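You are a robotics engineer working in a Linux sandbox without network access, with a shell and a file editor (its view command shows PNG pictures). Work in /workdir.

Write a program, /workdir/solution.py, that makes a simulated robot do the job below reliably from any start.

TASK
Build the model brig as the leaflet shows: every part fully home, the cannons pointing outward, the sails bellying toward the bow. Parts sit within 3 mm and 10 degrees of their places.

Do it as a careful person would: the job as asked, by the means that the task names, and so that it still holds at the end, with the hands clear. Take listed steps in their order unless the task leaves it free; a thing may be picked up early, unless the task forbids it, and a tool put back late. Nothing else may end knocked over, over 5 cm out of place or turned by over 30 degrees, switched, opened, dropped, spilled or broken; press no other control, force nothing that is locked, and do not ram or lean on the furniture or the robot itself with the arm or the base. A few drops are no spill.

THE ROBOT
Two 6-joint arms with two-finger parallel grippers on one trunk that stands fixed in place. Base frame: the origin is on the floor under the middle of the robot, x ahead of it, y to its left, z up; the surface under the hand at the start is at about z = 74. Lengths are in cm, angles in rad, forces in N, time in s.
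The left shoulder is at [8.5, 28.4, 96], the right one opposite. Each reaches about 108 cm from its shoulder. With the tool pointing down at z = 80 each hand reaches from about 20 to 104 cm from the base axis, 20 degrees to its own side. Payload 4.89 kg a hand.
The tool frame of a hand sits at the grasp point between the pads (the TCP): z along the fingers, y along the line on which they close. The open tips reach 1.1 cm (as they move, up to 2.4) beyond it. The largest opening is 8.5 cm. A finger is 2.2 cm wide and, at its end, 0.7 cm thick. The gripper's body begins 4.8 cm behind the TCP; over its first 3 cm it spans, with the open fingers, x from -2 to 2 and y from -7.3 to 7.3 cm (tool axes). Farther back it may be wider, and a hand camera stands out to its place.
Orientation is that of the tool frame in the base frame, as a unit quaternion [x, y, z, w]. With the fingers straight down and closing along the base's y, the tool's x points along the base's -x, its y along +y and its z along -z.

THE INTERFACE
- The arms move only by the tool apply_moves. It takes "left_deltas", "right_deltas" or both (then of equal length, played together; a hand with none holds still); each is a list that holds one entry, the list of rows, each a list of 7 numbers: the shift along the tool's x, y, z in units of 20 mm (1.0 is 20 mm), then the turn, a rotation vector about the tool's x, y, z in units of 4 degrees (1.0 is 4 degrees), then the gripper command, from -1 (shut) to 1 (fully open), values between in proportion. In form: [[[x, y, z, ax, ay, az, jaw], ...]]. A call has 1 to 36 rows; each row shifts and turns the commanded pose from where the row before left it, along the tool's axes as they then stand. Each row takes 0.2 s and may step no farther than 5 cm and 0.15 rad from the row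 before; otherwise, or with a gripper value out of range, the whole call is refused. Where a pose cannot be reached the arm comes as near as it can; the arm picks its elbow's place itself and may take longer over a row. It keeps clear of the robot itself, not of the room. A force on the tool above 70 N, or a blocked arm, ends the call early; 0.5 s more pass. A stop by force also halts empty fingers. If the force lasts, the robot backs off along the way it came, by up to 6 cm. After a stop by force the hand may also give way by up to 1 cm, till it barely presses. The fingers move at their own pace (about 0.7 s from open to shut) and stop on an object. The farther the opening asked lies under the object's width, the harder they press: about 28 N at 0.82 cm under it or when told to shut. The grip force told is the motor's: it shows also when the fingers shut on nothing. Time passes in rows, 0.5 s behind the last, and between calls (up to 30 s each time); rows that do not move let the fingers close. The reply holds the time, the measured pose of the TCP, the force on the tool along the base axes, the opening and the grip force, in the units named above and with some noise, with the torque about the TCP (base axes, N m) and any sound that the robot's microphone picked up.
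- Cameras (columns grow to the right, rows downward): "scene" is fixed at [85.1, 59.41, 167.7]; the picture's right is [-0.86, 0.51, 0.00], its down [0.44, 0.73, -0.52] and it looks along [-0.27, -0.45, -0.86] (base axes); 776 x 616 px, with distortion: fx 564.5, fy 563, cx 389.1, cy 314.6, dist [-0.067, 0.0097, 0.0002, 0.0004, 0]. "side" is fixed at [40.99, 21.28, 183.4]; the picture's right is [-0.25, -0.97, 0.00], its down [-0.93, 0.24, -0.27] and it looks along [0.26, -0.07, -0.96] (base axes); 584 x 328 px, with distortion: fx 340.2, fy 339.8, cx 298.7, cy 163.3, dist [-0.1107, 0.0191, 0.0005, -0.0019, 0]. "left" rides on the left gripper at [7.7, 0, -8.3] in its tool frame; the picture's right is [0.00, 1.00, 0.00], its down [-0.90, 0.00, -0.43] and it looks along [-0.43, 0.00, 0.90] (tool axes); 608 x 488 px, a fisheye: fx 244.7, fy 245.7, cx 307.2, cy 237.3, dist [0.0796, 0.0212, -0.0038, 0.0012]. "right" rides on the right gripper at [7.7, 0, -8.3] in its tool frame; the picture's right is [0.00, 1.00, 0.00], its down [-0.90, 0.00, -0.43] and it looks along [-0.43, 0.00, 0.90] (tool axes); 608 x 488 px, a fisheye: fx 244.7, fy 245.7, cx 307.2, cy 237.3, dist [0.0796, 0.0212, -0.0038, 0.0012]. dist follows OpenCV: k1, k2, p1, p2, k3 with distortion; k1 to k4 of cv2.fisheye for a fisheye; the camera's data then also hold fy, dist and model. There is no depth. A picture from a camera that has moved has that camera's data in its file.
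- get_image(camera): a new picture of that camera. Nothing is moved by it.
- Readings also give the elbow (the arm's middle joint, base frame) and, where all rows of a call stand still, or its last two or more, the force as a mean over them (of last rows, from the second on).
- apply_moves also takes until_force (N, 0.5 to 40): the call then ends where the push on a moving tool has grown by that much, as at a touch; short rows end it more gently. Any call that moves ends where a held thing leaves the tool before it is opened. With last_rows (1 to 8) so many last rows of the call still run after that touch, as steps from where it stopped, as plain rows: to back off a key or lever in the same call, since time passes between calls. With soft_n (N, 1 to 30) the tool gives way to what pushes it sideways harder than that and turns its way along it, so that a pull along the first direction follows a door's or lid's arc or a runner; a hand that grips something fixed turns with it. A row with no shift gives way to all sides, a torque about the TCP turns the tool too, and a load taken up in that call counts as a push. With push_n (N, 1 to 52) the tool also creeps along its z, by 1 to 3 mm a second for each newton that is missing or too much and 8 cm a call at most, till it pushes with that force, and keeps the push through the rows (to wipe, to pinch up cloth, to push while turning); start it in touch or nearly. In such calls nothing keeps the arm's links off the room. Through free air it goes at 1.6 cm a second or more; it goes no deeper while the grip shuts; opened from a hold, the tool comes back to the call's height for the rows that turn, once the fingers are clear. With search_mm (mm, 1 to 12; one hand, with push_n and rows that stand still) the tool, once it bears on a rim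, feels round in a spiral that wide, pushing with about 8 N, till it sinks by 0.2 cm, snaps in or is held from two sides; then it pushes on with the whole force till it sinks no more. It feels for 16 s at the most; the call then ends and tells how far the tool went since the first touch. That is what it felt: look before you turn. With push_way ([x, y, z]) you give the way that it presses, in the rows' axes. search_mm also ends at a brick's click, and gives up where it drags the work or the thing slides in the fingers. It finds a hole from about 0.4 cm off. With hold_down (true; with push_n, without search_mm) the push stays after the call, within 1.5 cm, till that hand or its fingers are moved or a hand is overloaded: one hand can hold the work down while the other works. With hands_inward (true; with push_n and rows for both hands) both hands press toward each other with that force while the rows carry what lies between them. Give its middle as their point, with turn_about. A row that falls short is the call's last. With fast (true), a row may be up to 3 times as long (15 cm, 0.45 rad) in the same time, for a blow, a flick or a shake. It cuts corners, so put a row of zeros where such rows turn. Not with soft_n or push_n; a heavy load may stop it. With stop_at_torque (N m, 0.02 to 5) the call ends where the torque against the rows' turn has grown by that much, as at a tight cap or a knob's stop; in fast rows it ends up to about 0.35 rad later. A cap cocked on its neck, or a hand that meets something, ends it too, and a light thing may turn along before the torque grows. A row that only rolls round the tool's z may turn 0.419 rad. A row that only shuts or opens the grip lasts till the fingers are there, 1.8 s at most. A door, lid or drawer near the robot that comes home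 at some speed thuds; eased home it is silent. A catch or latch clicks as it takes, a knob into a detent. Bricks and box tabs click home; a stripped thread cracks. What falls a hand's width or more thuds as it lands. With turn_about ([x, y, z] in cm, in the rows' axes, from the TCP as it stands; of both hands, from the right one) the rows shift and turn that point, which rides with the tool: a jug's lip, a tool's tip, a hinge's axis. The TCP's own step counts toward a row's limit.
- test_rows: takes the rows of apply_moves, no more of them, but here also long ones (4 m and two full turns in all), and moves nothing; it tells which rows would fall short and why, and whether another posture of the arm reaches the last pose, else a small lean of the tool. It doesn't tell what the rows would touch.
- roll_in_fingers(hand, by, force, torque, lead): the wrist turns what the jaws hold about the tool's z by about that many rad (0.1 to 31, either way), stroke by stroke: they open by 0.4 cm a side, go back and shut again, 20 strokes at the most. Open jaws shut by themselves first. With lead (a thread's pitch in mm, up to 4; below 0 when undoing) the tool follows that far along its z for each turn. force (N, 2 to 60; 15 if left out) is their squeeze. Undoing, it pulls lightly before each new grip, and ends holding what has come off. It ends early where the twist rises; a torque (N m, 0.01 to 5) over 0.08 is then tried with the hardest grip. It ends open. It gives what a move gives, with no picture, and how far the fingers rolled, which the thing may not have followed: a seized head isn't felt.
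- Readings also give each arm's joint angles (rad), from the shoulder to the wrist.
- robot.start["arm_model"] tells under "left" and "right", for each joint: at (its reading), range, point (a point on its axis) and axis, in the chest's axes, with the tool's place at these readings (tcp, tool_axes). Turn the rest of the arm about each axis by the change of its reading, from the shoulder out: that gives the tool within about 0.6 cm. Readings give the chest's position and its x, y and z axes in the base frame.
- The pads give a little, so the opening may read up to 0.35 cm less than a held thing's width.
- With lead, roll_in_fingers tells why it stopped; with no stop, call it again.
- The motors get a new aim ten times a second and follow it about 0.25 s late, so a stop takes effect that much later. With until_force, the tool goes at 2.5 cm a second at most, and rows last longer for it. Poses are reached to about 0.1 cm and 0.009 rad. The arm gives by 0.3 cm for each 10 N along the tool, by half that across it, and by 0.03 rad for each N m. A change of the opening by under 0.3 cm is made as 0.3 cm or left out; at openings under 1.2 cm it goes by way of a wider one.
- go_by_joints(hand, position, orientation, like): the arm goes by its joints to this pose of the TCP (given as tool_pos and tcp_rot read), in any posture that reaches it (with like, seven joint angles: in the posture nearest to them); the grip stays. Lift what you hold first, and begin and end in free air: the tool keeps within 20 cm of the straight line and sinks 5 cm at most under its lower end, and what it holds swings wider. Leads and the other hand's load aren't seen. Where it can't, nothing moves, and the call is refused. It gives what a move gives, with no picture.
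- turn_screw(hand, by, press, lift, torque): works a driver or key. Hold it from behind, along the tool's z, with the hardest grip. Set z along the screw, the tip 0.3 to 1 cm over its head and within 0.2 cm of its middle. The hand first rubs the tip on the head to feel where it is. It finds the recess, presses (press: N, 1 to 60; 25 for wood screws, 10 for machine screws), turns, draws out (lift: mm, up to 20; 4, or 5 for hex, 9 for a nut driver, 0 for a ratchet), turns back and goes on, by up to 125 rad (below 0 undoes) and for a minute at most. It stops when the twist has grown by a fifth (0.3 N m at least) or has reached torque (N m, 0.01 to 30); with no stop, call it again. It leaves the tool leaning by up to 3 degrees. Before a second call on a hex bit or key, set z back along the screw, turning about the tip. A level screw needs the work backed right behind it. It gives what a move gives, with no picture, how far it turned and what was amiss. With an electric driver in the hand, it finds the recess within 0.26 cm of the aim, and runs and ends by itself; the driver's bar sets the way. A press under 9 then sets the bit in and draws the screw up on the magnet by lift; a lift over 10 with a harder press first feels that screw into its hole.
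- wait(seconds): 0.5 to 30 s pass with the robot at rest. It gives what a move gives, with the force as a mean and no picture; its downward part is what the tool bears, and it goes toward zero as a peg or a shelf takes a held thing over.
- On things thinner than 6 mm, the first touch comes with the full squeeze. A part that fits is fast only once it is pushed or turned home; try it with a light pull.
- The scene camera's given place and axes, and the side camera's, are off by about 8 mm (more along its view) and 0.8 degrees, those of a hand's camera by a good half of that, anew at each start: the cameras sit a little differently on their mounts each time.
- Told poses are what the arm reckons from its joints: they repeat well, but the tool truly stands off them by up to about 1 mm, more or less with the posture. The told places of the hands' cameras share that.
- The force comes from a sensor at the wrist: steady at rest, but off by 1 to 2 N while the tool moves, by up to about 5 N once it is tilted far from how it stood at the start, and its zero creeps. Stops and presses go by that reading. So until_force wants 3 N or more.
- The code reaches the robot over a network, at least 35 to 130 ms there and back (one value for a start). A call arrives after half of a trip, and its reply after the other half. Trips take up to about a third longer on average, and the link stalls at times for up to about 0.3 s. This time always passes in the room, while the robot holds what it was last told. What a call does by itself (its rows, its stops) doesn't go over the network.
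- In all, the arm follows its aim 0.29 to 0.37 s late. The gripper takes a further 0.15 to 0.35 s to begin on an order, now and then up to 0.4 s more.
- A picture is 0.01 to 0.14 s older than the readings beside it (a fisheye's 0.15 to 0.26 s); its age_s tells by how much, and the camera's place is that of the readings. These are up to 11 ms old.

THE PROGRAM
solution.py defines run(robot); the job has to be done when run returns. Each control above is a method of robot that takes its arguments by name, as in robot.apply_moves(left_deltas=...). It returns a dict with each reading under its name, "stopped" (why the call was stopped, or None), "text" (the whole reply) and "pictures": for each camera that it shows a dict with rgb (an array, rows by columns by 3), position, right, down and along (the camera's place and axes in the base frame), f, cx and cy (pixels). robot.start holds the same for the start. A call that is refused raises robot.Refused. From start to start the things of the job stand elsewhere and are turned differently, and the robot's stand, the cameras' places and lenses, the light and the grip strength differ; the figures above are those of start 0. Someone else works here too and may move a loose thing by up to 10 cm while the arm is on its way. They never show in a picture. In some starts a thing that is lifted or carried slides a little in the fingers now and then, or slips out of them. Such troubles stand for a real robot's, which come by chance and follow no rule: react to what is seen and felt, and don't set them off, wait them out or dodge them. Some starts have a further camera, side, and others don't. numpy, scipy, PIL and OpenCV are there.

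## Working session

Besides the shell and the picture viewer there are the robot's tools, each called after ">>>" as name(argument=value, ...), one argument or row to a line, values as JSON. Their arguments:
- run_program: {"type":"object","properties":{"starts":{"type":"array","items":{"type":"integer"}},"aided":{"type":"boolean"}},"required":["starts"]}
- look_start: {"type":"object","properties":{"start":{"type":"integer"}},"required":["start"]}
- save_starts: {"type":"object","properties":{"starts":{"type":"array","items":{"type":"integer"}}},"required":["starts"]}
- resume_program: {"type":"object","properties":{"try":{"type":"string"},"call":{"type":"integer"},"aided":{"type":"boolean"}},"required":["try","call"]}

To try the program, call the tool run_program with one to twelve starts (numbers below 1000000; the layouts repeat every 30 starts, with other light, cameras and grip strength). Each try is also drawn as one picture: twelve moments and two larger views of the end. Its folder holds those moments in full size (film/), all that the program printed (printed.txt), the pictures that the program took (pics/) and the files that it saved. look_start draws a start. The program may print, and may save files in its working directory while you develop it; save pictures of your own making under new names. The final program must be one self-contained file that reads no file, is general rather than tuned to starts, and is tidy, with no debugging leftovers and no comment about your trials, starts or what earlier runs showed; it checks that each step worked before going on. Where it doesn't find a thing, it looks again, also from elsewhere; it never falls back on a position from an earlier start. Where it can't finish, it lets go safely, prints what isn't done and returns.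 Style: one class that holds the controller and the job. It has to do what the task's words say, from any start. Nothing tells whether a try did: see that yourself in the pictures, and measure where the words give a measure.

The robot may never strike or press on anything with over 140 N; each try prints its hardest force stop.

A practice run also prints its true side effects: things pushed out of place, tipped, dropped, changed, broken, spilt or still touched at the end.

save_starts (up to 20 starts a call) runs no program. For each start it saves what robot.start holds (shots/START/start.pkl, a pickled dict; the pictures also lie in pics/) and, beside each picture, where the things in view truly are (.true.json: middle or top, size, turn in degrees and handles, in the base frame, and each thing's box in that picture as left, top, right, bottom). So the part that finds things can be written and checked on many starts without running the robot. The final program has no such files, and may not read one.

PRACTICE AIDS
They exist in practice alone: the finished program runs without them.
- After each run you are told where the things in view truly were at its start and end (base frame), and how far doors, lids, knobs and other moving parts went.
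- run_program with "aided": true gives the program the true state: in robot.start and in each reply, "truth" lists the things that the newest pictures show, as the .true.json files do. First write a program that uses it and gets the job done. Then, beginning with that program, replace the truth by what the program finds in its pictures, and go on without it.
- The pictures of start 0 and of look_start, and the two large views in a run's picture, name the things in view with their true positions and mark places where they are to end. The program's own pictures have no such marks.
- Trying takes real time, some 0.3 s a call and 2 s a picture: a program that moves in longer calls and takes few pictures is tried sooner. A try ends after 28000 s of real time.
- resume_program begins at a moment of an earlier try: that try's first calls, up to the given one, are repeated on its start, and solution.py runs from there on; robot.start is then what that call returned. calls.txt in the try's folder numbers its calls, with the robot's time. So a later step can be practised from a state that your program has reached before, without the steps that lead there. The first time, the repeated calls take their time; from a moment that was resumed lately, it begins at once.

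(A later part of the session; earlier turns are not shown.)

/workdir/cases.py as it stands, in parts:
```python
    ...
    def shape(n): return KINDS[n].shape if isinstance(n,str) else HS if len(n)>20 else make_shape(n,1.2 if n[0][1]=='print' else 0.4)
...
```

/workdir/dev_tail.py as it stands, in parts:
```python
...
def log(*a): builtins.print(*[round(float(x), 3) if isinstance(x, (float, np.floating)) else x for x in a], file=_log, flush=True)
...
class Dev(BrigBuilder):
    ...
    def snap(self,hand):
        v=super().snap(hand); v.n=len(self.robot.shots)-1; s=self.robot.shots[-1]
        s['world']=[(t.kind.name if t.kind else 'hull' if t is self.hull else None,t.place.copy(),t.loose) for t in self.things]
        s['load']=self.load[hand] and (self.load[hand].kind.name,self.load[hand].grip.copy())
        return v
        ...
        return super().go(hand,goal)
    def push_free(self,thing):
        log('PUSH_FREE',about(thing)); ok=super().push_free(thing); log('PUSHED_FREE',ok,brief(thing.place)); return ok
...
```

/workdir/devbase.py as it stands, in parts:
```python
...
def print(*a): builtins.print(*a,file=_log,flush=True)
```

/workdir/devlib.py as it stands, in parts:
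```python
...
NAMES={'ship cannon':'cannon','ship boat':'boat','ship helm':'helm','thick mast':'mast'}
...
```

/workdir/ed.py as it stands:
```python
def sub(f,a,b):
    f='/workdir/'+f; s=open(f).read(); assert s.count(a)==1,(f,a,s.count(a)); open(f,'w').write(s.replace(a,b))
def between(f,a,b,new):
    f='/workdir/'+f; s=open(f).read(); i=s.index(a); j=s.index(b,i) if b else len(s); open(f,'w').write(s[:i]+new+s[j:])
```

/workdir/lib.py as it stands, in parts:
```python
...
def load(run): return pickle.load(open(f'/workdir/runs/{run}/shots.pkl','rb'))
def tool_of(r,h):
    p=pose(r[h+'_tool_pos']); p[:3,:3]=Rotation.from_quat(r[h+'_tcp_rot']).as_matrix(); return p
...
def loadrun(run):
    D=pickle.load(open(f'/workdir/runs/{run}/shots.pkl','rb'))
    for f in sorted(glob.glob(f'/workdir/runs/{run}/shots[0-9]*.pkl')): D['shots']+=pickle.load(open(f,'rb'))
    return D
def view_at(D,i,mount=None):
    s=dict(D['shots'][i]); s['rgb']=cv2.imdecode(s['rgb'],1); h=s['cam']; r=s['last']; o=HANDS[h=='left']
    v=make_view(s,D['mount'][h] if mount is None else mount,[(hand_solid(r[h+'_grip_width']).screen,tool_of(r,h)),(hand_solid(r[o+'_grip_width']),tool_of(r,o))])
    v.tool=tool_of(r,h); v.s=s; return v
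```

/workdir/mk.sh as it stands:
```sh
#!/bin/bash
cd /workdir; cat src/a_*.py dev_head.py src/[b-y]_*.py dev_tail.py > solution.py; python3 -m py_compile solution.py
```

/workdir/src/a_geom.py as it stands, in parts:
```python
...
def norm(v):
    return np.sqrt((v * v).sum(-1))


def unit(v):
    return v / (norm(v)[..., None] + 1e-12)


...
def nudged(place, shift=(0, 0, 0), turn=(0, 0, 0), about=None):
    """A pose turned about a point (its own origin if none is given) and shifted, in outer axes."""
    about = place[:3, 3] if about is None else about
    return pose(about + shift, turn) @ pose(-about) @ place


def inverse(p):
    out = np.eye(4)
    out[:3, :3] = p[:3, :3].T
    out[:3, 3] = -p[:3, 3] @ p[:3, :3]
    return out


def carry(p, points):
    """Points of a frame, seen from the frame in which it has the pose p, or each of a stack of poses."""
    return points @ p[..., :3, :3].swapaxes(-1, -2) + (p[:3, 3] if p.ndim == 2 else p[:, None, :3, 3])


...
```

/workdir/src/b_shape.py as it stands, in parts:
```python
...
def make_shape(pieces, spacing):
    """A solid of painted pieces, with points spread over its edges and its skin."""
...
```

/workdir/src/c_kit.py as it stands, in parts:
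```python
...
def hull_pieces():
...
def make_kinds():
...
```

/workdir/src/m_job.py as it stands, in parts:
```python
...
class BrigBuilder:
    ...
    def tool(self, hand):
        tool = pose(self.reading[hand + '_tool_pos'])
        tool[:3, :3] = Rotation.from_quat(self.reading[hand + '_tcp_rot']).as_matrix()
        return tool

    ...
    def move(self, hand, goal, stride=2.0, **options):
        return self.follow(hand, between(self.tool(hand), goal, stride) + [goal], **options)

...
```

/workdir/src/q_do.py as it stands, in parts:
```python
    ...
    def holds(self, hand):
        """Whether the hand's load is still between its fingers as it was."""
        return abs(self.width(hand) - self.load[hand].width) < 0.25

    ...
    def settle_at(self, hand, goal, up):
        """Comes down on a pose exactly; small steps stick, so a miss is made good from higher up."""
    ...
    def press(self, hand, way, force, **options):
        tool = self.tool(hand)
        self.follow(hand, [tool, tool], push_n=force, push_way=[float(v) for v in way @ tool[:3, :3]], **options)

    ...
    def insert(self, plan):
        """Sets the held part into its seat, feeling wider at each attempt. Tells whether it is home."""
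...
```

View /workdir/o.png

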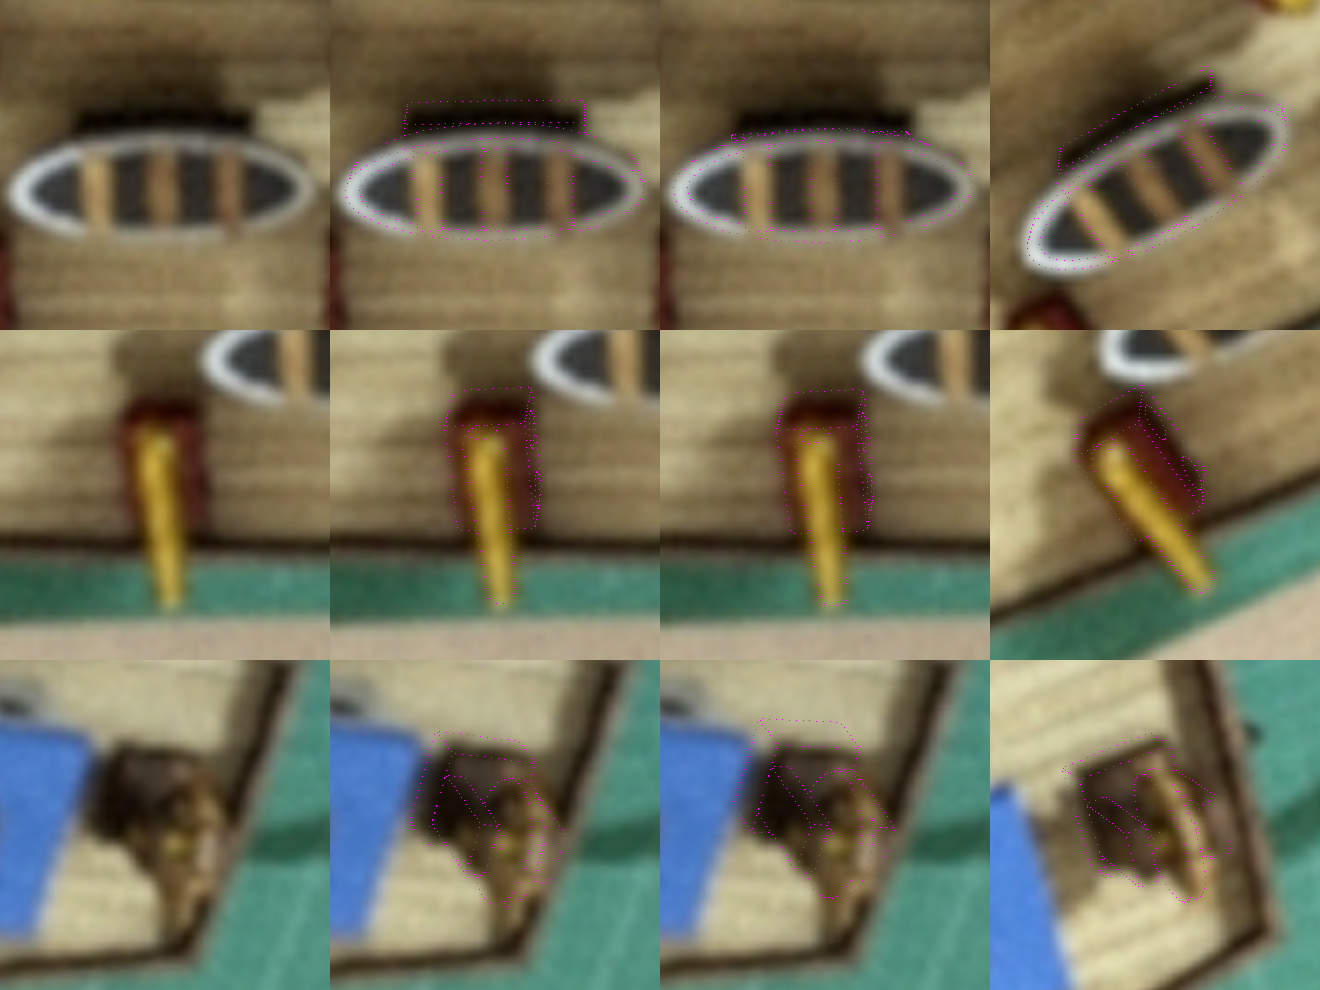

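```bash
cd /workdir && for f in runs/021*/log.txt runs/023*/log.txt runs/018*/log.txt; do echo "$f slid: $(awk '/^load/{if($3>$2+0.001)n++} END{print n+0}' $f) searched: $(grep -c '^searched' $f) retries: $(awk '/^=====/{k=0} /^touch/{k++; if(k>1)n++} END{print n+0}' $f)"; done; python3 - <<'EOF'
import json,glob
print(json.load(open(glob.glob('/workdir/shots/3/pics/*scene*.true.json')[0]))['things'][:2])
import sys; sys.path.insert(0,'/workdir')
from ed import *
sub('dev_tail.py',"""    def push_free(self,thing):""","""    def mark(self,hand,place,stage):
        self.snap(hand); self.robot.shots[-1].update(stage=stage,seat=place.copy()); x=self.load[hand]
        g=(inverse(place)@self.tool(hand)@x.grip)[2,3]; log('MARK',stage,g); return g
    def push_home(self,hand,place,search):
        if 'COLLECT' not in globals(): return super().push_home(hand,place,search)
        x,up=self.load[hand],place[:3,2]; mode='plain'
        if not hasattr(x,'spoilt'):
            x.spoilt=1; mode=self.rng.choice(['plain','search','press'],p=COLLECT if x.kind.depth<1 else (0.5,0.4,0.1))
            if mode!='plain':
                a=self.rng.normal()*0.5+self.rng.choice([0,np.pi]); t=self.tool(hand); r=self.rng.uniform(0.12,0.25)
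                d=r*(np.cos(a)*unit(np.cross(t[:3,1],up))+np.sin(a)*t[:3,1]*(mode=='search')); log('SPOIL',mode,d); self.settle_at(hand,nudged(t,d),up)
        g=(inverse(place)@self.tool(hand)@x.grip)[2,3]
        self.move(hand,nudged(self.tool(hand),-(g+0.5)*up),0.1+x.kind.depth/20,until_force=6); g=self.mark(hand,place,'touch')
        if g>0.2 and mode!='press' and self.holds(hand): self.press(hand,-up,12,search_mm=3); g=self.mark(hand,place,'searched')
        if self.holds(hand): self.press(hand,-up,15); self.press(hand,-up,2); g=self.mark(hand,place,'pushed')
        return mode!='press' and g<max(0.25,x.kind.depth-0.6)
    def push_free(self,thing):""")
EOF
echo 'COLLECT=(0.25,0.35,0.4)' > dev_head.py; ./mk.sh
```

```text
runs/021_start60/log.txt slid: 1 searched: 1 retries: 0
runs/021_start62/log.txt slid: 0 searched: 1 retries: 0
runs/021_start64/log.txt slid: 1 searched: 3 retries: 0
runs/021_start65/log.txt slid: 1 searched: 0 retries: 0
runs/021_start68/log.txt slid: 1 searched: 0 retries: 0
runs/021_start87/log.txt slid: 0 searched: 3 retries: 1
runs/021_start88/log.txt slid: 1 searched: 3 retries: 0
runs/021_start89/log.txt slid: 0 searched: 7 retries: 2
runs/023_start70/log.txt slid: 0 searched: 1 retries: 0
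runs/023_start71/log.txt slid: 1 searched: 0 retries: 0
runs/023_start75/log.txt slid: 4 searched: 3 retries: 1
runs/023_start78/log.txt slid: 3 searched: 1 retries: 1
runs/023_start79/log.txt slid: 2 searched: 1 retries: 0
runs/023_start81/log.txt slid: 2 searched: 4 retries: 0
runs/018_start31/log.txt slid: 0 searched: 2 retries: 14
runs/018_start32/log.txt slid: 0 searched: 1 retries: 16
[{'name': 'ship cannon', 'centre': [57.1, 25.8, 75.3], 'size': [1.6, 4.2, 2.5], 'yaw': 89.0, 'tilt': 0, 'foot_top_z': [74.0, 76.5], 'box': [290, 470, 311, 498]}, {'name': 'ship cannon', 'centre': [61.2, 11.1, 76.1], 'size': [1.6, 4.2, 2.5], 'yaw': -80.0, 'tilt': 0, 'foot_top_z': [74.8, 77.3], 'box': [346, 397, 368, 416]}]
```

>>> run_program(
  starts=[92,98,89,75,78,64],
  aided=true,
)

```text
start 92: the program ran to its end; ended at 800 s after 449 calls; force stops 0; side effects: none; picture: runs/025_start92/film.png
truly, at the start (base frame, cm): ship cannon middle [64.2, 36.5, 76.1], turned -153.0 degrees; ship cannon middle [49.1, 19.0, 76.1], turned 118.0 degrees; ship cannon middle [55.6, 6.4, 76.1], turned 118.0 degrees; ship cannon middle [58.2, 0.6, 76.1], turned -144.0 degrees; deck house middle [50.4, -25.1, 76.7], turned -126.0 degrees; ship boat middle [57.1, -10.8, 76.0], turned 87.0 degrees; ship helm middle [53.7, -17.0, 76.8], turned 130.0 degrees; thick mast middle [76.0, -37.0, 80.9], turned -90.0 degrees; wide sail middle [73.0, 31.2, 78.9], turned -90.0 degrees; topmast middle [81.4, -44.9, 79.5], turned 157.0 degrees; narrow sail middle [57.0, 31.2, 79.1], turned -90.0 degrees; pennant middle [53.2, -44.8, 76.8], turned -177.0 degrees; thick mast middle [76.0, -44.0, 80.9], turned -90.0 degrees; wide sail middle [73.0, 23.7, 78.9], turned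 -90.0 degrees; topmast middle [80.0, -31.0, 79.5], turned 75.0 degrees; narrow sail middle [57.0, 23.7, 79.1], turned -90.0 degrees
truly, at the end (base frame, cm): ship cannon middle [66.3, -9.0, 82.9], turned -90.0 degrees; ship cannon middle [73.7, -0.5, 82.9], turned 90.0 degrees; ship cannon middle [73.7, -9.0, 82.9], turned 90.0 degrees; ship cannon middle [66.3, -0.5, 82.9], turned -90.0 degrees; deck house middle [70.0, 8.3, 83.5], turned -90.0 degrees; ship boat middle [70.0, -4.7, 82.8], turned 90.0 degrees; ship helm middle [70.0, 13.4, 83.6], turned 90.0 degrees; thick mast middle [70.0, -13.5, 86.1], turned -90.0 degrees; wide sail middle [70.0, -14.4, 88.0], turned -90.0 degrees; topmast middle [70.0, 3.2, 95.5], turned 180.0 degrees; narrow sail middle [70.0, 2.4, 96.4], turned -90.0 degrees; pennant middle [70.0, 1.9, 101.0], turned -90.0 degrees; thick mast middle [70.0, 3.3, 86.1], turned -90.0 degrees; wide sail middle [70.0, 2.4, 88.0], turned -90.0 degrees; topmast middle [70.1, -13.6, 95.6], turned 0.0 degrees; narrow sail middle [70.1, -14.4, 96.4], turned -90.0 degrees
The brig is built.

start 98: the program ran to its end; ended at 818 s after 441 calls; force stops 0; side effects: none; picture: runs/025_start98/film.png
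truly, at the start (base frame, cm): ship cannon middle [50.3, 31.8, 76.1], turned -113.0 degrees; ship cannon middle [49.9, 21.2, 76.1], turned -71.0 degrees; ship cannon middle [59.9, 20.6, 76.1], turned -57.0 degrees; ship cannon middle [55.7, 14.4, 76.1], turned -81.0 degrees; deck house middle [54.6, -1.9, 76.7], turned 42.0 degrees; ship boat middle [56.4, 10.2, 76.0], turned -166.0 degrees; ship helm middle [52.2, -13.5, 76.8], turned -118.0 degrees; thick mast middle [76.0, -22.0, 80.9], turned -90.0 degrees; wide sail middle [73.0, 46.2, 78.9], turned -90.0 degrees; topmast middle [58.9, -30.9, 79.5], turned 110.0 degrees; narrow sail middle [57.0, 46.2, 79.1], turned -90.0 degrees; pennant middle [62.9, -20.5, 76.8], turned 127.0 degrees; thick mast middle [76.0, -29.0, 80.9], turned -90.0 degrees; wide sail middle [73.0, 38.7, 78.9], turned -90.0 degrees; topmast middle [52.6, -24.2, 79.5], turned -153.0 degrees; narrow sail middle [57.0, 38.7, 79.1], turned -90.0 degrees
truly, at the end (base frame, cm): ship cannon middle [66.4, 6.0, 82.9], turned -90.0 degrees; ship cannon middle [66.4, 14.5, 82.9], turned -90.0 degrees; ship cannon middle [73.8, 6.0, 82.9], turned 90.0 degrees; ship cannon middle [73.7, 14.5, 82.9], turned 90.0 degrees; deck house middle [70.0, 23.3, 83.5], turned -90.0 degrees; ship boat middle [70.1, 10.3, 82.8], turned 90.0 degrees; ship helm middle [70.0, 28.4, 83.6], turned -91.0 degrees; thick mast middle [70.0, 18.3, 86.1], turned -90.0 degrees; wide sail middle [70.1, 17.4, 88.0], turned -90.0 degrees; topmast middle [70.1, 1.4, 95.6], turned 90.0 degrees; narrow sail middle [70.1, 17.3, 96.4], turned -90.0 degrees; pennant middle [70.1, 16.8, 101.0], turned -90.0 degrees; thick mast middle [70.1, 1.5, 86.1], turned -90.0 degrees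; wide sail middle [70.0, 0.6, 88.0], turned -90.0 degrees; topmast middle [70.1, 18.2, 95.6], turned -90.0 degrees; narrow sail middle [70.1, 0.5, 96.4], turned -90.0 degrees
The brig is built.

start 89: the program ran to its end; ended at 870 s after 473 calls; force stops 0; side effects: none; picture: runs/025_start89/film.png
truly, at the start (base frame, cm): ship cannon middle [42.8, 21.0, 76.1], turned -83.0 degrees; ship cannon middle [38.2, 14.7, 76.1], turned -28.0 degrees; ship cannon middle [45.2, 11.7, 76.1], turned -68.0 degrees; ship cannon middle [50.9, 1.1, 76.1], turned 155.0 degrees; deck house middle [41.8, -6.5, 76.7], turned 109.0 degrees; ship boat middle [46.5, 1.5, 76.0], turned -84.0 degrees; ship helm middle [49.8, -13.0, 76.8], turned -60.0 degrees; thick mast middle [66.0, -27.0, 80.9], turned -90.0 degrees; wide sail middle [63.0, 41.2, 78.9], turned -90.0 degrees; topmast middle [42.4, -24.3, 79.5], turned 125.0 degrees; narrow sail middle [47.0, 41.2, 79.1], turned -90.0 degrees; pennant middle [50.0, -36.2, 76.8], turned -48.0 degrees; thick mast middle [66.0, -34.0, 80.9], turned -90.0 degrees; wide sail middle [63.0, 33.7, 78.9], turned -90.0 degrees; topmast middle [57.0, -30.3, 79.5], turned 39.0 degrees; narrow sail middle [47.0, 33.7, 79.1], turned -90.0 degrees
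truly, at the end (base frame, cm): ship cannon middle [56.3, 1.0, 82.9], turned -90.0 degrees; ship cannon middle [63.7, 1.0, 82.9], turned 90.0 degrees; ship cannon middle [63.7, 9.4, 82.9], turned 90.0 degrees; ship cannon middle [56.3, 9.5, 82.9], turned -91.0 degrees; deck house middle [60.1, 18.3, 83.5], turned -90.0 degrees; ship boat middle [60.0, 5.3, 82.8], turned -90.0 degrees; ship helm middle [60.0, 23.4, 83.6], turned 89.0 degrees; thick mast middle [60.0, -3.5, 86.1], turned -90.0 degrees; wide sail middle [60.0, 12.4, 88.0], turned -90.0 degrees; topmast middle [60.0, -3.6, 95.6], turned 90.0 degrees; narrow sail middle [60.1, 12.4, 96.4], turned -90.0 degrees; pennant middle [60.0, -5.0, 101.0], turned -90.0 degrees; thick mast middle [60.0, 13.3, 86.1], turned -90.0 degrees; wide sail middle [60.0, -4.4, 88.0], turned -90.0 degrees; topmast middle [60.1, 13.2, 95.6], turned 0.0 degrees; narrow sail middle [60.0, -4.4, 96.4], turned -90.0 degrees
The brig is built.

start 75: the program ran to its end; ended at 853 s after 471 calls; force stops 0; side effects: none; picture: runs/025_start75/film.png
truly, at the start (base frame, cm): ship cannon middle [60.4, 0.5, 76.1], turned 90.0 degrees; ship cannon middle [69.9, 46.0, 74.8], turned -114.0 degrees; ship cannon middle [66.4, 6.3, 76.1], turned 44.0 degrees; ship cannon middle [60.7, 4.4, 76.1], turned -81.0 degrees; deck house middle [57.3, -18.6, 76.7], turned -142.0 degrees; ship boat middle [61.4, -5.2, 76.0], turned -128.0 degrees; ship helm middle [55.0, -5.0, 76.8], turned -106.0 degrees; thick mast middle [81.0, -32.0, 80.9], turned -90.0 degrees; wide sail middle [78.0, 36.2, 78.9], turned -90.0 degrees; topmast middle [64.5, -28.2, 79.5], turned -144.0 degrees; narrow sail middle [62.0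, 36.2, 79.1], turned -90.0 degrees; pennant middle [75.3, -43.7, 76.8], turned -4.0 degrees; thick mast middle [81.0, -39.0, 80.9], turned -90.0 degrees; wide sail middle [78.0, 28.7, 78.9], turned -90.0 degrees; topmast middle [68.2, -34.7, 79.5], turned -114.0 degrees; narrow sail middle [62.0, 28.7, 79.1], turned -90.0 degrees
truly, at the end (base frame, cm): ship cannon middle [78.7, 4.4, 82.9], turned 90.0 degrees; ship cannon middle [71.3, -4.1, 82.9], turned -90.0 degrees; ship cannon middle [78.7, -4.1, 82.9], turned 90.0 degrees; ship cannon middle [71.4, 4.4, 82.9], turned -90.0 degrees; deck house middle [75.1, 13.2, 83.5], turned -90.0 degrees; ship boat middle [75.1, 0.5, 83.1], turned -90.0 degrees; ship helm middle [75.1, 18.3, 83.6], turned -90.0 degrees; thick mast middle [75.0, -8.6, 86.1], turned -90.0 degrees; wide sail middle [75.0, -9.4, 88.0], turned -90.0 degrees; topmast middle [75.1, 8.1, 95.6], turned 180.0 degrees; narrow sail middle [75.1, 7.3, 96.4], turned -90.0 degrees; pennant middle [75.1, -10.1, 101.0], turned -90.0 degrees; thick mast middle [75.1, 8.2, 86.1], turned -90.0 degrees; wide sail middle [75.1, 7.4, 88.0], turned -90.0 degrees; topmast middle [75.1, -8.7, 95.6], turned -90.0 degrees; narrow sail middle [75.1, -9.5, 96.4], turned -90.0 degrees
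The brig is built.

start 78: the program ran to its end; ended at 885 s after 478 calls; force stops 0; side effects: none; picture: runs/025_start78/film.png
truly, at the start (base frame, cm): ship cannon middle [48.9, 8.5, 76.1], turned -23.0 degrees; ship cannon middle [59.0, 14.1, 76.1], turned -45.0 degrees; ship cannon middle [61.2, 7.1, 76.1], turned 90.0 degrees; ship cannon middle [55.7, 4.4, 76.1], turned -81.0 degrees; deck house middle [49.8, -6.4, 76.7], turned 78.0 degrees; ship boat middle [57.6, -1.5, 76.0], turned -87.0 degrees; ship helm middle [61.1, -11.1, 76.8], turned 137.0 degrees; thick mast middle [76.0, -32.0, 80.9], turned -90.0 degrees; wide sail middle [73.0, 36.2, 78.9], turned -90.0 degrees; topmast middle [69.1, -29.8, 79.5], turned -37.0 degrees; narrow sail middle [57.0, 36.2, 79.1], turned -90.0 degrees; pennant middle [58.5, -42.3, 76.8], turned -36.0 degrees; thick mast middle [76.0, -39.0, 80.9], turned -90.0 degrees; wide sail middle [73.0, 28.7, 78.9], turned -90.0 degrees; topmast middle [69.4, -38.1, 79.5], turned 115.0 degrees; narrow sail middle [57.0, 28.7, 79.1], turned -90.0 degrees
truly, at the end (base frame, cm): ship cannon middle [66.3, -4.0, 82.9], turned -90.0 degrees; ship cannon middle [73.7, -4.0, 82.9], turned 90.0 degrees; ship cannon middle [73.7, 4.5, 82.9], turned 90.0 degrees; ship cannon middle [66.3, 4.5, 82.9], turned -90.0 degrees; deck house middle [70.0, 13.3, 83.5], turned 90.0 degrees; ship boat middle [70.0, 0.4, 83.1], turned -90.0 degrees; ship helm middle [70.0, 18.4, 83.6], turned 90.0 degrees; thick mast middle [70.0, -8.5, 86.1], turned -90.0 degrees; wide sail middle [70.0, -9.4, 88.0], turned -90.0 degrees; topmast middle [70.0, 8.2, 95.6], turned 0.0 degrees; narrow sail middle [70.0,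 7.4, 96.4], turned -90.0 degrees; pennant middle [70.1, -10.1, 101.0], turned -90.0 degrees; thick mast middle [70.0, 8.3, 86.1], turned -90.0 degrees; wide sail middle [70.0, 7.4, 88.0], turned -90.0 degrees; topmast middle [70.0, -8.6, 95.6], turned 90.0 degrees; narrow sail middle [70.0, -9.4, 96.4], turned -90.0 degrees
The brig is built.

start 64: the program ran to its end; ended at 885 s after 489 calls; force stops 0; side effects: none; picture: runs/025_start64/film.png
truly, at the start (base frame, cm): ship cannon middle [46.9, 32.2, 75.3], turned 180.0 degrees; ship cannon middle [48.9, 11.8, 76.1], turned -102.0 degrees; ship cannon middle [55.7, 15.0, 76.1], turned -88.0 degrees; ship cannon middle [59.6, 11.6, 76.1], turned 82.0 degrees; deck house middle [51.7, -6.6, 76.7], turned 14.0 degrees; ship boat middle [55.4, 0.5, 76.0], turned -160.0 degrees; ship helm middle [57.1, -11.5, 76.8], turned -93.0 degrees; thick mast middle [76.0, -27.0, 80.9], turned -90.0 degrees; wide sail middle [73.0, 41.2, 78.9], turned -90.0 degrees; topmast middle [89.6, -27.7, 75.0], turned -93.0 degrees; narrow sail middle [57.0, 41.2, 79.1], turned -90.0 degrees; pennant middle [52.3, -36.5, 76.8], turned 108.0 degrees; thick mast middle [76.0, -34.0, 80.9], turned -90.0 degrees; wide sail middle [73.0, 33.7, 78.9], turned -90.0 degrees; topmast middle [63.7, -32.0, 79.5], turned -19.0 degrees; narrow sail middle [57.0, 33.7, 79.1], turned -90.0 degrees
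truly, at the end (base frame, cm): ship cannon middle [73.7, 1.0, 82.9], turned 90.0 degrees; ship cannon middle [66.3, 1.0, 82.9], turned -90.0 degrees; ship cannon middle [66.4, 9.5, 82.9], turned -90.0 degrees; ship cannon middle [73.7, 9.5, 82.9], turned 90.0 degrees; deck house middle [70.0, 18.3, 83.5], turned -90.0 degrees; ship boat middle [70.0, 5.3, 82.8], turned 90.0 degrees; ship helm middle [70.1, 23.4, 83.6], turned -90.0 degrees; thick mast middle [70.0, 13.3, 86.1], turned -90.0 degrees; wide sail middle [70.0, 12.4, 88.0], turned -90.0 degrees; topmast middle [70.1, 13.2, 95.6], turned -90.0 degrees; narrow sail middle [70.1, 12.4, 96.4], turned -90.0 degrees; pennant middle [70.0, -5.0, 101.0], turned -90.0 degrees; thick mast middle [70.0, -3.5, 86.1], turned -90.0 degrees; wide sail middle [70.0, -4.4, 88.0], turned -90.0 degrees; topmast middle [70.0, -3.6, 95.6], turned 0.0 degrees; narrow sail middle [70.1, -4.4, 96.4], turned -90.0 degrees
The brig is built.
```

```bash
cd /workdir && cat > t46.py <<'EOF'
from devlib import *
import re,os,collections
kinds=make_kinds(); hs=make_shape(hull_pieces(),0.5)
HOME={'cannon':82.87,'boat':82.8,'deck house':83.48,'helm':83.6,'mast':86.1,'wide sail':88.0,'topmast':95.57,'narrow sail':96.4,'pennant':101.0}
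np.set_printoptions(precision=2)
def marks(r):
    f=f'runs/{r}/marks.pkl'
    if not os.path.exists(f):
        D=loadrun(r); out=[]; before=None
        for i,s in enumerate(D['shots']):
            if s['load'] and 'stage' not in s: before=i
            if 'stage' in s:
                n,g=s['load']; at=carry(tool_of(s['last'],s['cam'])@g,kinds[n].shape.middle)
                T=[x for x in s['truth'] if NAMES.get(x['name'],x['name'])==n and norm(np.array(x['centre'])-at)<2.5]
                out.append(dict(run=r[-2:],i=i,name=n,shot=s,before=D['shots'][before],mount=D['mount'],truth=T[0] if T else None))
        pickle.dump(out,open(f,'wb'))
    return pickle.load(open(f,'rb'))
def allmarks(): return [m for r in sorted(os.listdir('runs')) if r[:3] in('025',) for m in marks(r)]
def viewof(m,which='shot'): return view_at(dict(shots=[m[which]],mount=m['mount']),0)
if __name__=='__main__':
    rows=collections.defaultdict(list)
    for m in allmarks():
        s=m['shot']; g=(inverse(s['seat'])@tool_of(s['last'],s['cam'])@s['load'][1])[2,3]; t=m['truth']
        if s['stage']=='touch': rows[m['name']].append([m['run']])
        rows[m['name']][-1].append((s['stage'][0],g,t['centre'][2]-HOME[m['name']] if t else np.nan,t['tilt'] if t else -1))
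    for k,v in rows.items():
        print(k,len(v))
        for row in v:
            if any(abs(x[1])>0.15 or x[2]>0.12 or x[3]>3 for x in row[1:]): print('  ',row[0],' | '.join(f'{a} {g:.2f} true {z:.1f} tilt {t}' for a,g,z,t in row[1:]))
EOF
python3 t46.py
```

```text
cannon 35
   64 t 0.52 true 0.5 tilt 0 | s -0.02 true 0.0 tilt 0 | p -0.02 true 0.0 tilt 0
   64 t 0.54 true 0.5 tilt 0 | s -0.00 true 0.0 tilt 0 | p -0.00 true 0.0 tilt 0
   64 t 0.51 true 0.5 tilt 0 | p 0.42 true 0.4 tilt 0
   75 t 0.46 true 0.4 tilt 0 | p -0.02 true 0.0 tilt 0
   75 t 0.34 true 0.0 tilt 6 | s 0.16 true 0.0 tilt 1 | p 0.14 true 0.0 tilt 0
   75 t 0.62 true 0.6 tilt 0 | s -0.01 true 0.0 tilt 0 | p -0.01 true 0.0 tilt 0
   78 t 0.23 true 0.0 tilt 1 | p 0.14 true 0.0 tilt 0
   78 t 0.44 true 0.4 tilt 1 | p -0.05 true 0.0 tilt 0
   78 t 0.45 true 0.5 tilt 0 | p -0.09 true 0.2 tilt 1
   78 t 0.19 true 0.5 tilt 0 | p -0.20 true 0.1 tilt 0
   78 t 0.49 true 0.5 tilt 0 | s -0.06 true 0.0 tilt 0 | p -0.07 true 0.0 tilt 0
   89 t 0.65 true 0.6 tilt 1 | p 0.06 true 0.0 tilt 1
   89 t 0.58 true 0.6 tilt 0 | s -0.04 true 0.0 tilt 0 | p -0.04 true 0.0 tilt 0
   89 t 0.58 true 0.6 tilt 0 | p 0.58 true 0.6 tilt 0
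   89 t 0.48 true 0.5 tilt 1 | p -0.06 true 0.0 tilt 0
   92 t 0.32 true 0.5 tilt 1 | s -0.18 true 0.0 tilt 1 | p -0.21 true 0.0 tilt 0
   98 t 0.40 true 0.5 tilt 1 | s -0.07 true 0.0 tilt 1 | p -0.09 true 0.0 tilt 1
   98 t 0.64 true 0.5 tilt 1 | s 0.04 true 0.0 tilt 0 | p 0.04 true 0.0 tilt 0
   98 t 0.51 true 0.5 tilt 0 | p 0.26 true 0.2 tilt 1
boat 8
   75 t 0.56 true 0.6 tilt 1 | s 0.14 true 0.3 tilt 12 | p 0.11 true 0.3 tilt 12
   78 t 0.37 true 0.5 tilt 5 | s 0.19 true 0.4 tilt 16 | p -0.02 true 0.3 tilt 11
   89 t 0.49 true 0.5 tilt 1 | p -0.14 true 0.0 tilt 0
   89 t 0.42 true 0.5 tilt 1 | s -0.13 true 0.0 tilt 0 | p -0.13 true 0.0 tilt 0
   98 t 0.57 true 0.6 tilt 0 | p 0.26 true 0.3 tilt 10
deck house 9
   75 t 0.55 true 0.6 tilt 1 | p 0.49 true 0.6 tilt 1
   75 t 0.43 true 0.5 tilt 0 | s -0.17 true 0.0 tilt 0 | p -0.18 true 0.0 tilt 0
   78 t 0.45 true 0.3 tilt 8 | p 0.19 true 0.3 tilt 8
   92 t 0.50 true 0.6 tilt 0 | p 0.44 true 0.6 tilt 1
helm 7
   64 t 0.47 true 0.6 tilt 1 | s -0.07 true 0.1 tilt 0 | p -0.07 true 0.0 tilt 0
   78 t 0.57 true 0.6 tilt 0 | s -0.08 true 0.1 tilt 0 | p -0.23 true 0.1 tilt 0
   89 t 0.53 true 0.6 tilt 0 | p 0.51 true 0.6 tilt 0
   98 t 0.56 true 0.7 tilt 0 | s -0.04 true 0.1 tilt 0 | p -0.04 true 0.1 tilt 0
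mast 15
   64 t 2.06 true 2.2 tilt 1 | s 1.96 true 2.2 tilt 1 | p 1.97 true 2.2 tilt 1
   64 t 1.72 true 1.9 tilt 0 | s -0.31 true 0.0 tilt 1 | p -0.31 true 0.0 tilt 1
   75 t 1.93 true 2.0 tilt 1 | s -0.14 true 0.0 tilt 1 | p -0.14 true 0.0 tilt 2
   78 t 1.87 true 1.9 tilt 0 | s -0.26 true 0.0 tilt 1 | p -0.26 true 0.0 tilt 1
   78 t 2.29 true 2.2 tilt 1 | s 2.04 true 2.2 tilt 1 | p 2.03 true 2.2 tilt 1
   89 t 2.06 true 2.2 tilt 1 | p 2.06 true 2.2 tilt 1
   89 t 1.85 true 2.0 tilt 1 | s -0.15 true 0.0 tilt 1 | p -0.15 true 0.0 tilt 1
   89 t 2.04 true 2.2 tilt 0 | s -0.12 true 0.0 tilt 1 | p -0.13 true 0.0 tilt 0
   92 t 1.81 true 2.0 tilt 0 | s -0.18 true 0.0 tilt 0 | p -0.19 true 0.0 tilt 0
   98 t 1.82 true 2.0 tilt 1 | s -0.17 true 0.0 tilt 0 | p -0.17 true 0.0 tilt 0
   98 t 0.16 true 0.0 tilt 0 | p 0.16 true 0.0 tilt 0
wide sail 12
   78 t -0.01 true 0.0 tilt 0 | p -0.19 true 0.0 tilt 1
   89 t -0.14 true 0.0 tilt 1 | p -0.18 true 0.0 tilt 1
topmast 15
   78 t 0.41 true 0.0 tilt 0 | p 0.39 true -0.1 tilt 1
   78 t 0.39 true 0.0 tilt 0 | s 0.24 true -0.1 tilt 1 | p 0.25 true -0.1 tilt 2
   78 t 0.26 true -0.1 tilt 0 | s 0.16 true -0.1 tilt 1 | p 0.16 true -0.1 tilt 1
   92 t 1.15 true 1.2 tilt 0 | s -0.06 true 0.0 tilt 1 | p -0.07 true -0.1 tilt 1
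   98 t 1.22 true 1.4 tilt 1 | p 1.22 true 1.3 tilt 1
   98 t -0.18 true -0.1 tilt 0 | p -0.18 true -0.1 tilt 0
   98 t 0.54 true 0.0 tilt 1 | s 0.44 true -0.1 tilt 1 | p 0.46 true -0.1 tilt 1
narrow sail 15
   64 t -0.18 true 0.0 tilt 1 | p -0.18 true 0.0 tilt 1
   64 t -0.15 true 0.0 tilt 1 | p -0.16 true 0.0 tilt 1
   75 t -0.16 true 0.0 tilt 1 | p -0.17 true 0.0 tilt 0
   75 t 2.84 true 3.0 tilt 1 | p 2.85 true 3.0 tilt 1
   75 t -0.17 true 0.0 tilt 1 | p -0.17 true 0.0 tilt 0
   78 t -0.11 true 0.0 tilt 1 | p -0.21 true 0.0 tilt 1
   78 t -0.08 true 0.0 tilt 1 | p -0.47 true 0.0 tilt 0
   89 t -0.19 true 0.0 tilt 1 | p -0.20 true 0.0 tilt 1
   89 t 2.91 true 3.0 tilt 1 | s 2.85 true 3.0 tilt 1 | p 2.87 true 3.0 tilt 0
   92 t -0.18 true 0.0 tilt 1 | p -0.19 true 0.0 tilt 1
   98 t 2.91 true 3.0 tilt 1 | s 2.85 true 2.9 tilt 1 | p 2.88 true 3.0 tilt 1
pennant 13
```

```bash
cd /workdir && ls && wc -l src/* && cat mk.sh final.sh dev_head.py
```

```text
__pycache__
cam.py
cases.py
col.npy
col1.py
col2.py
col3.py
deckfit.pkl
deckfit.py
deckfit2.py
det.sh
dev_head.py
dev_tail.py
devbase.py
devlib.py
dims.py
drops.py
ed.py
endview.py
exp_tail.py
fin.py
final.sh
h1.txt
h2.txt
lib.py
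meas.py
meas2.py
mk.sh
mont.py
o.png
o1.png
old
pics
rect.py
runs
shots
solution.py
src
start0
sumlog.py
t1.py
t10.py
t11.py
t12.py
t13.py
t14.py
t15.py
t16.py
t17.py
t18.py
t19.py
t2.py
t20.py
t21.py
t22.py
t23.py
t24.py
t25.py
t26.py
t27.py
t28.py
t29.py
t3.py
t30.py
t31.py
t32.py
t33.py
t34.py
t35.py
t36.py
t37.py
t38.py
t39.py
t4.py
t40.py
t41.py
t42.py
t43.py
t44.py
t45.py
t46.py
t5.py
t6.py
t7.py
t8.py
t9.py
v
   77 src/a_geom.py
  141 src/b_shape.py
  156 src/c_kit.py
  116 src/d_arm.py
   59 src/e_view.py
  111 src/f_edges.py
   88 src/g_bench.py
  281 src/h_parts.py
   80 src/i_stray.py
  207 src/m_job.py
  186 src/n_survey.py
  145 src/p_plan.py
  255 src/q_do.py
 1902 total
#!/bin/bash
cd /workdir; cat src/a_*.py dev_head.py src/[b-y]_*.py dev_tail.py > solution.py; python3 -m py_compile solution.py
#!/bin/bash
cd /workdir
{ cat src/[a-y]_*.py | grep -v 'self\.note('; printf '\n\ndef run(robot):\n    BrigBuilder(robot).build()\n'; } > solution.py
python3 -m py_compile solution.py; awk 'length>120{print FILENAME": "FNR": "length}' solution.py; wc solution.py
COLLECT=(0.25,0.35,0.4)
```

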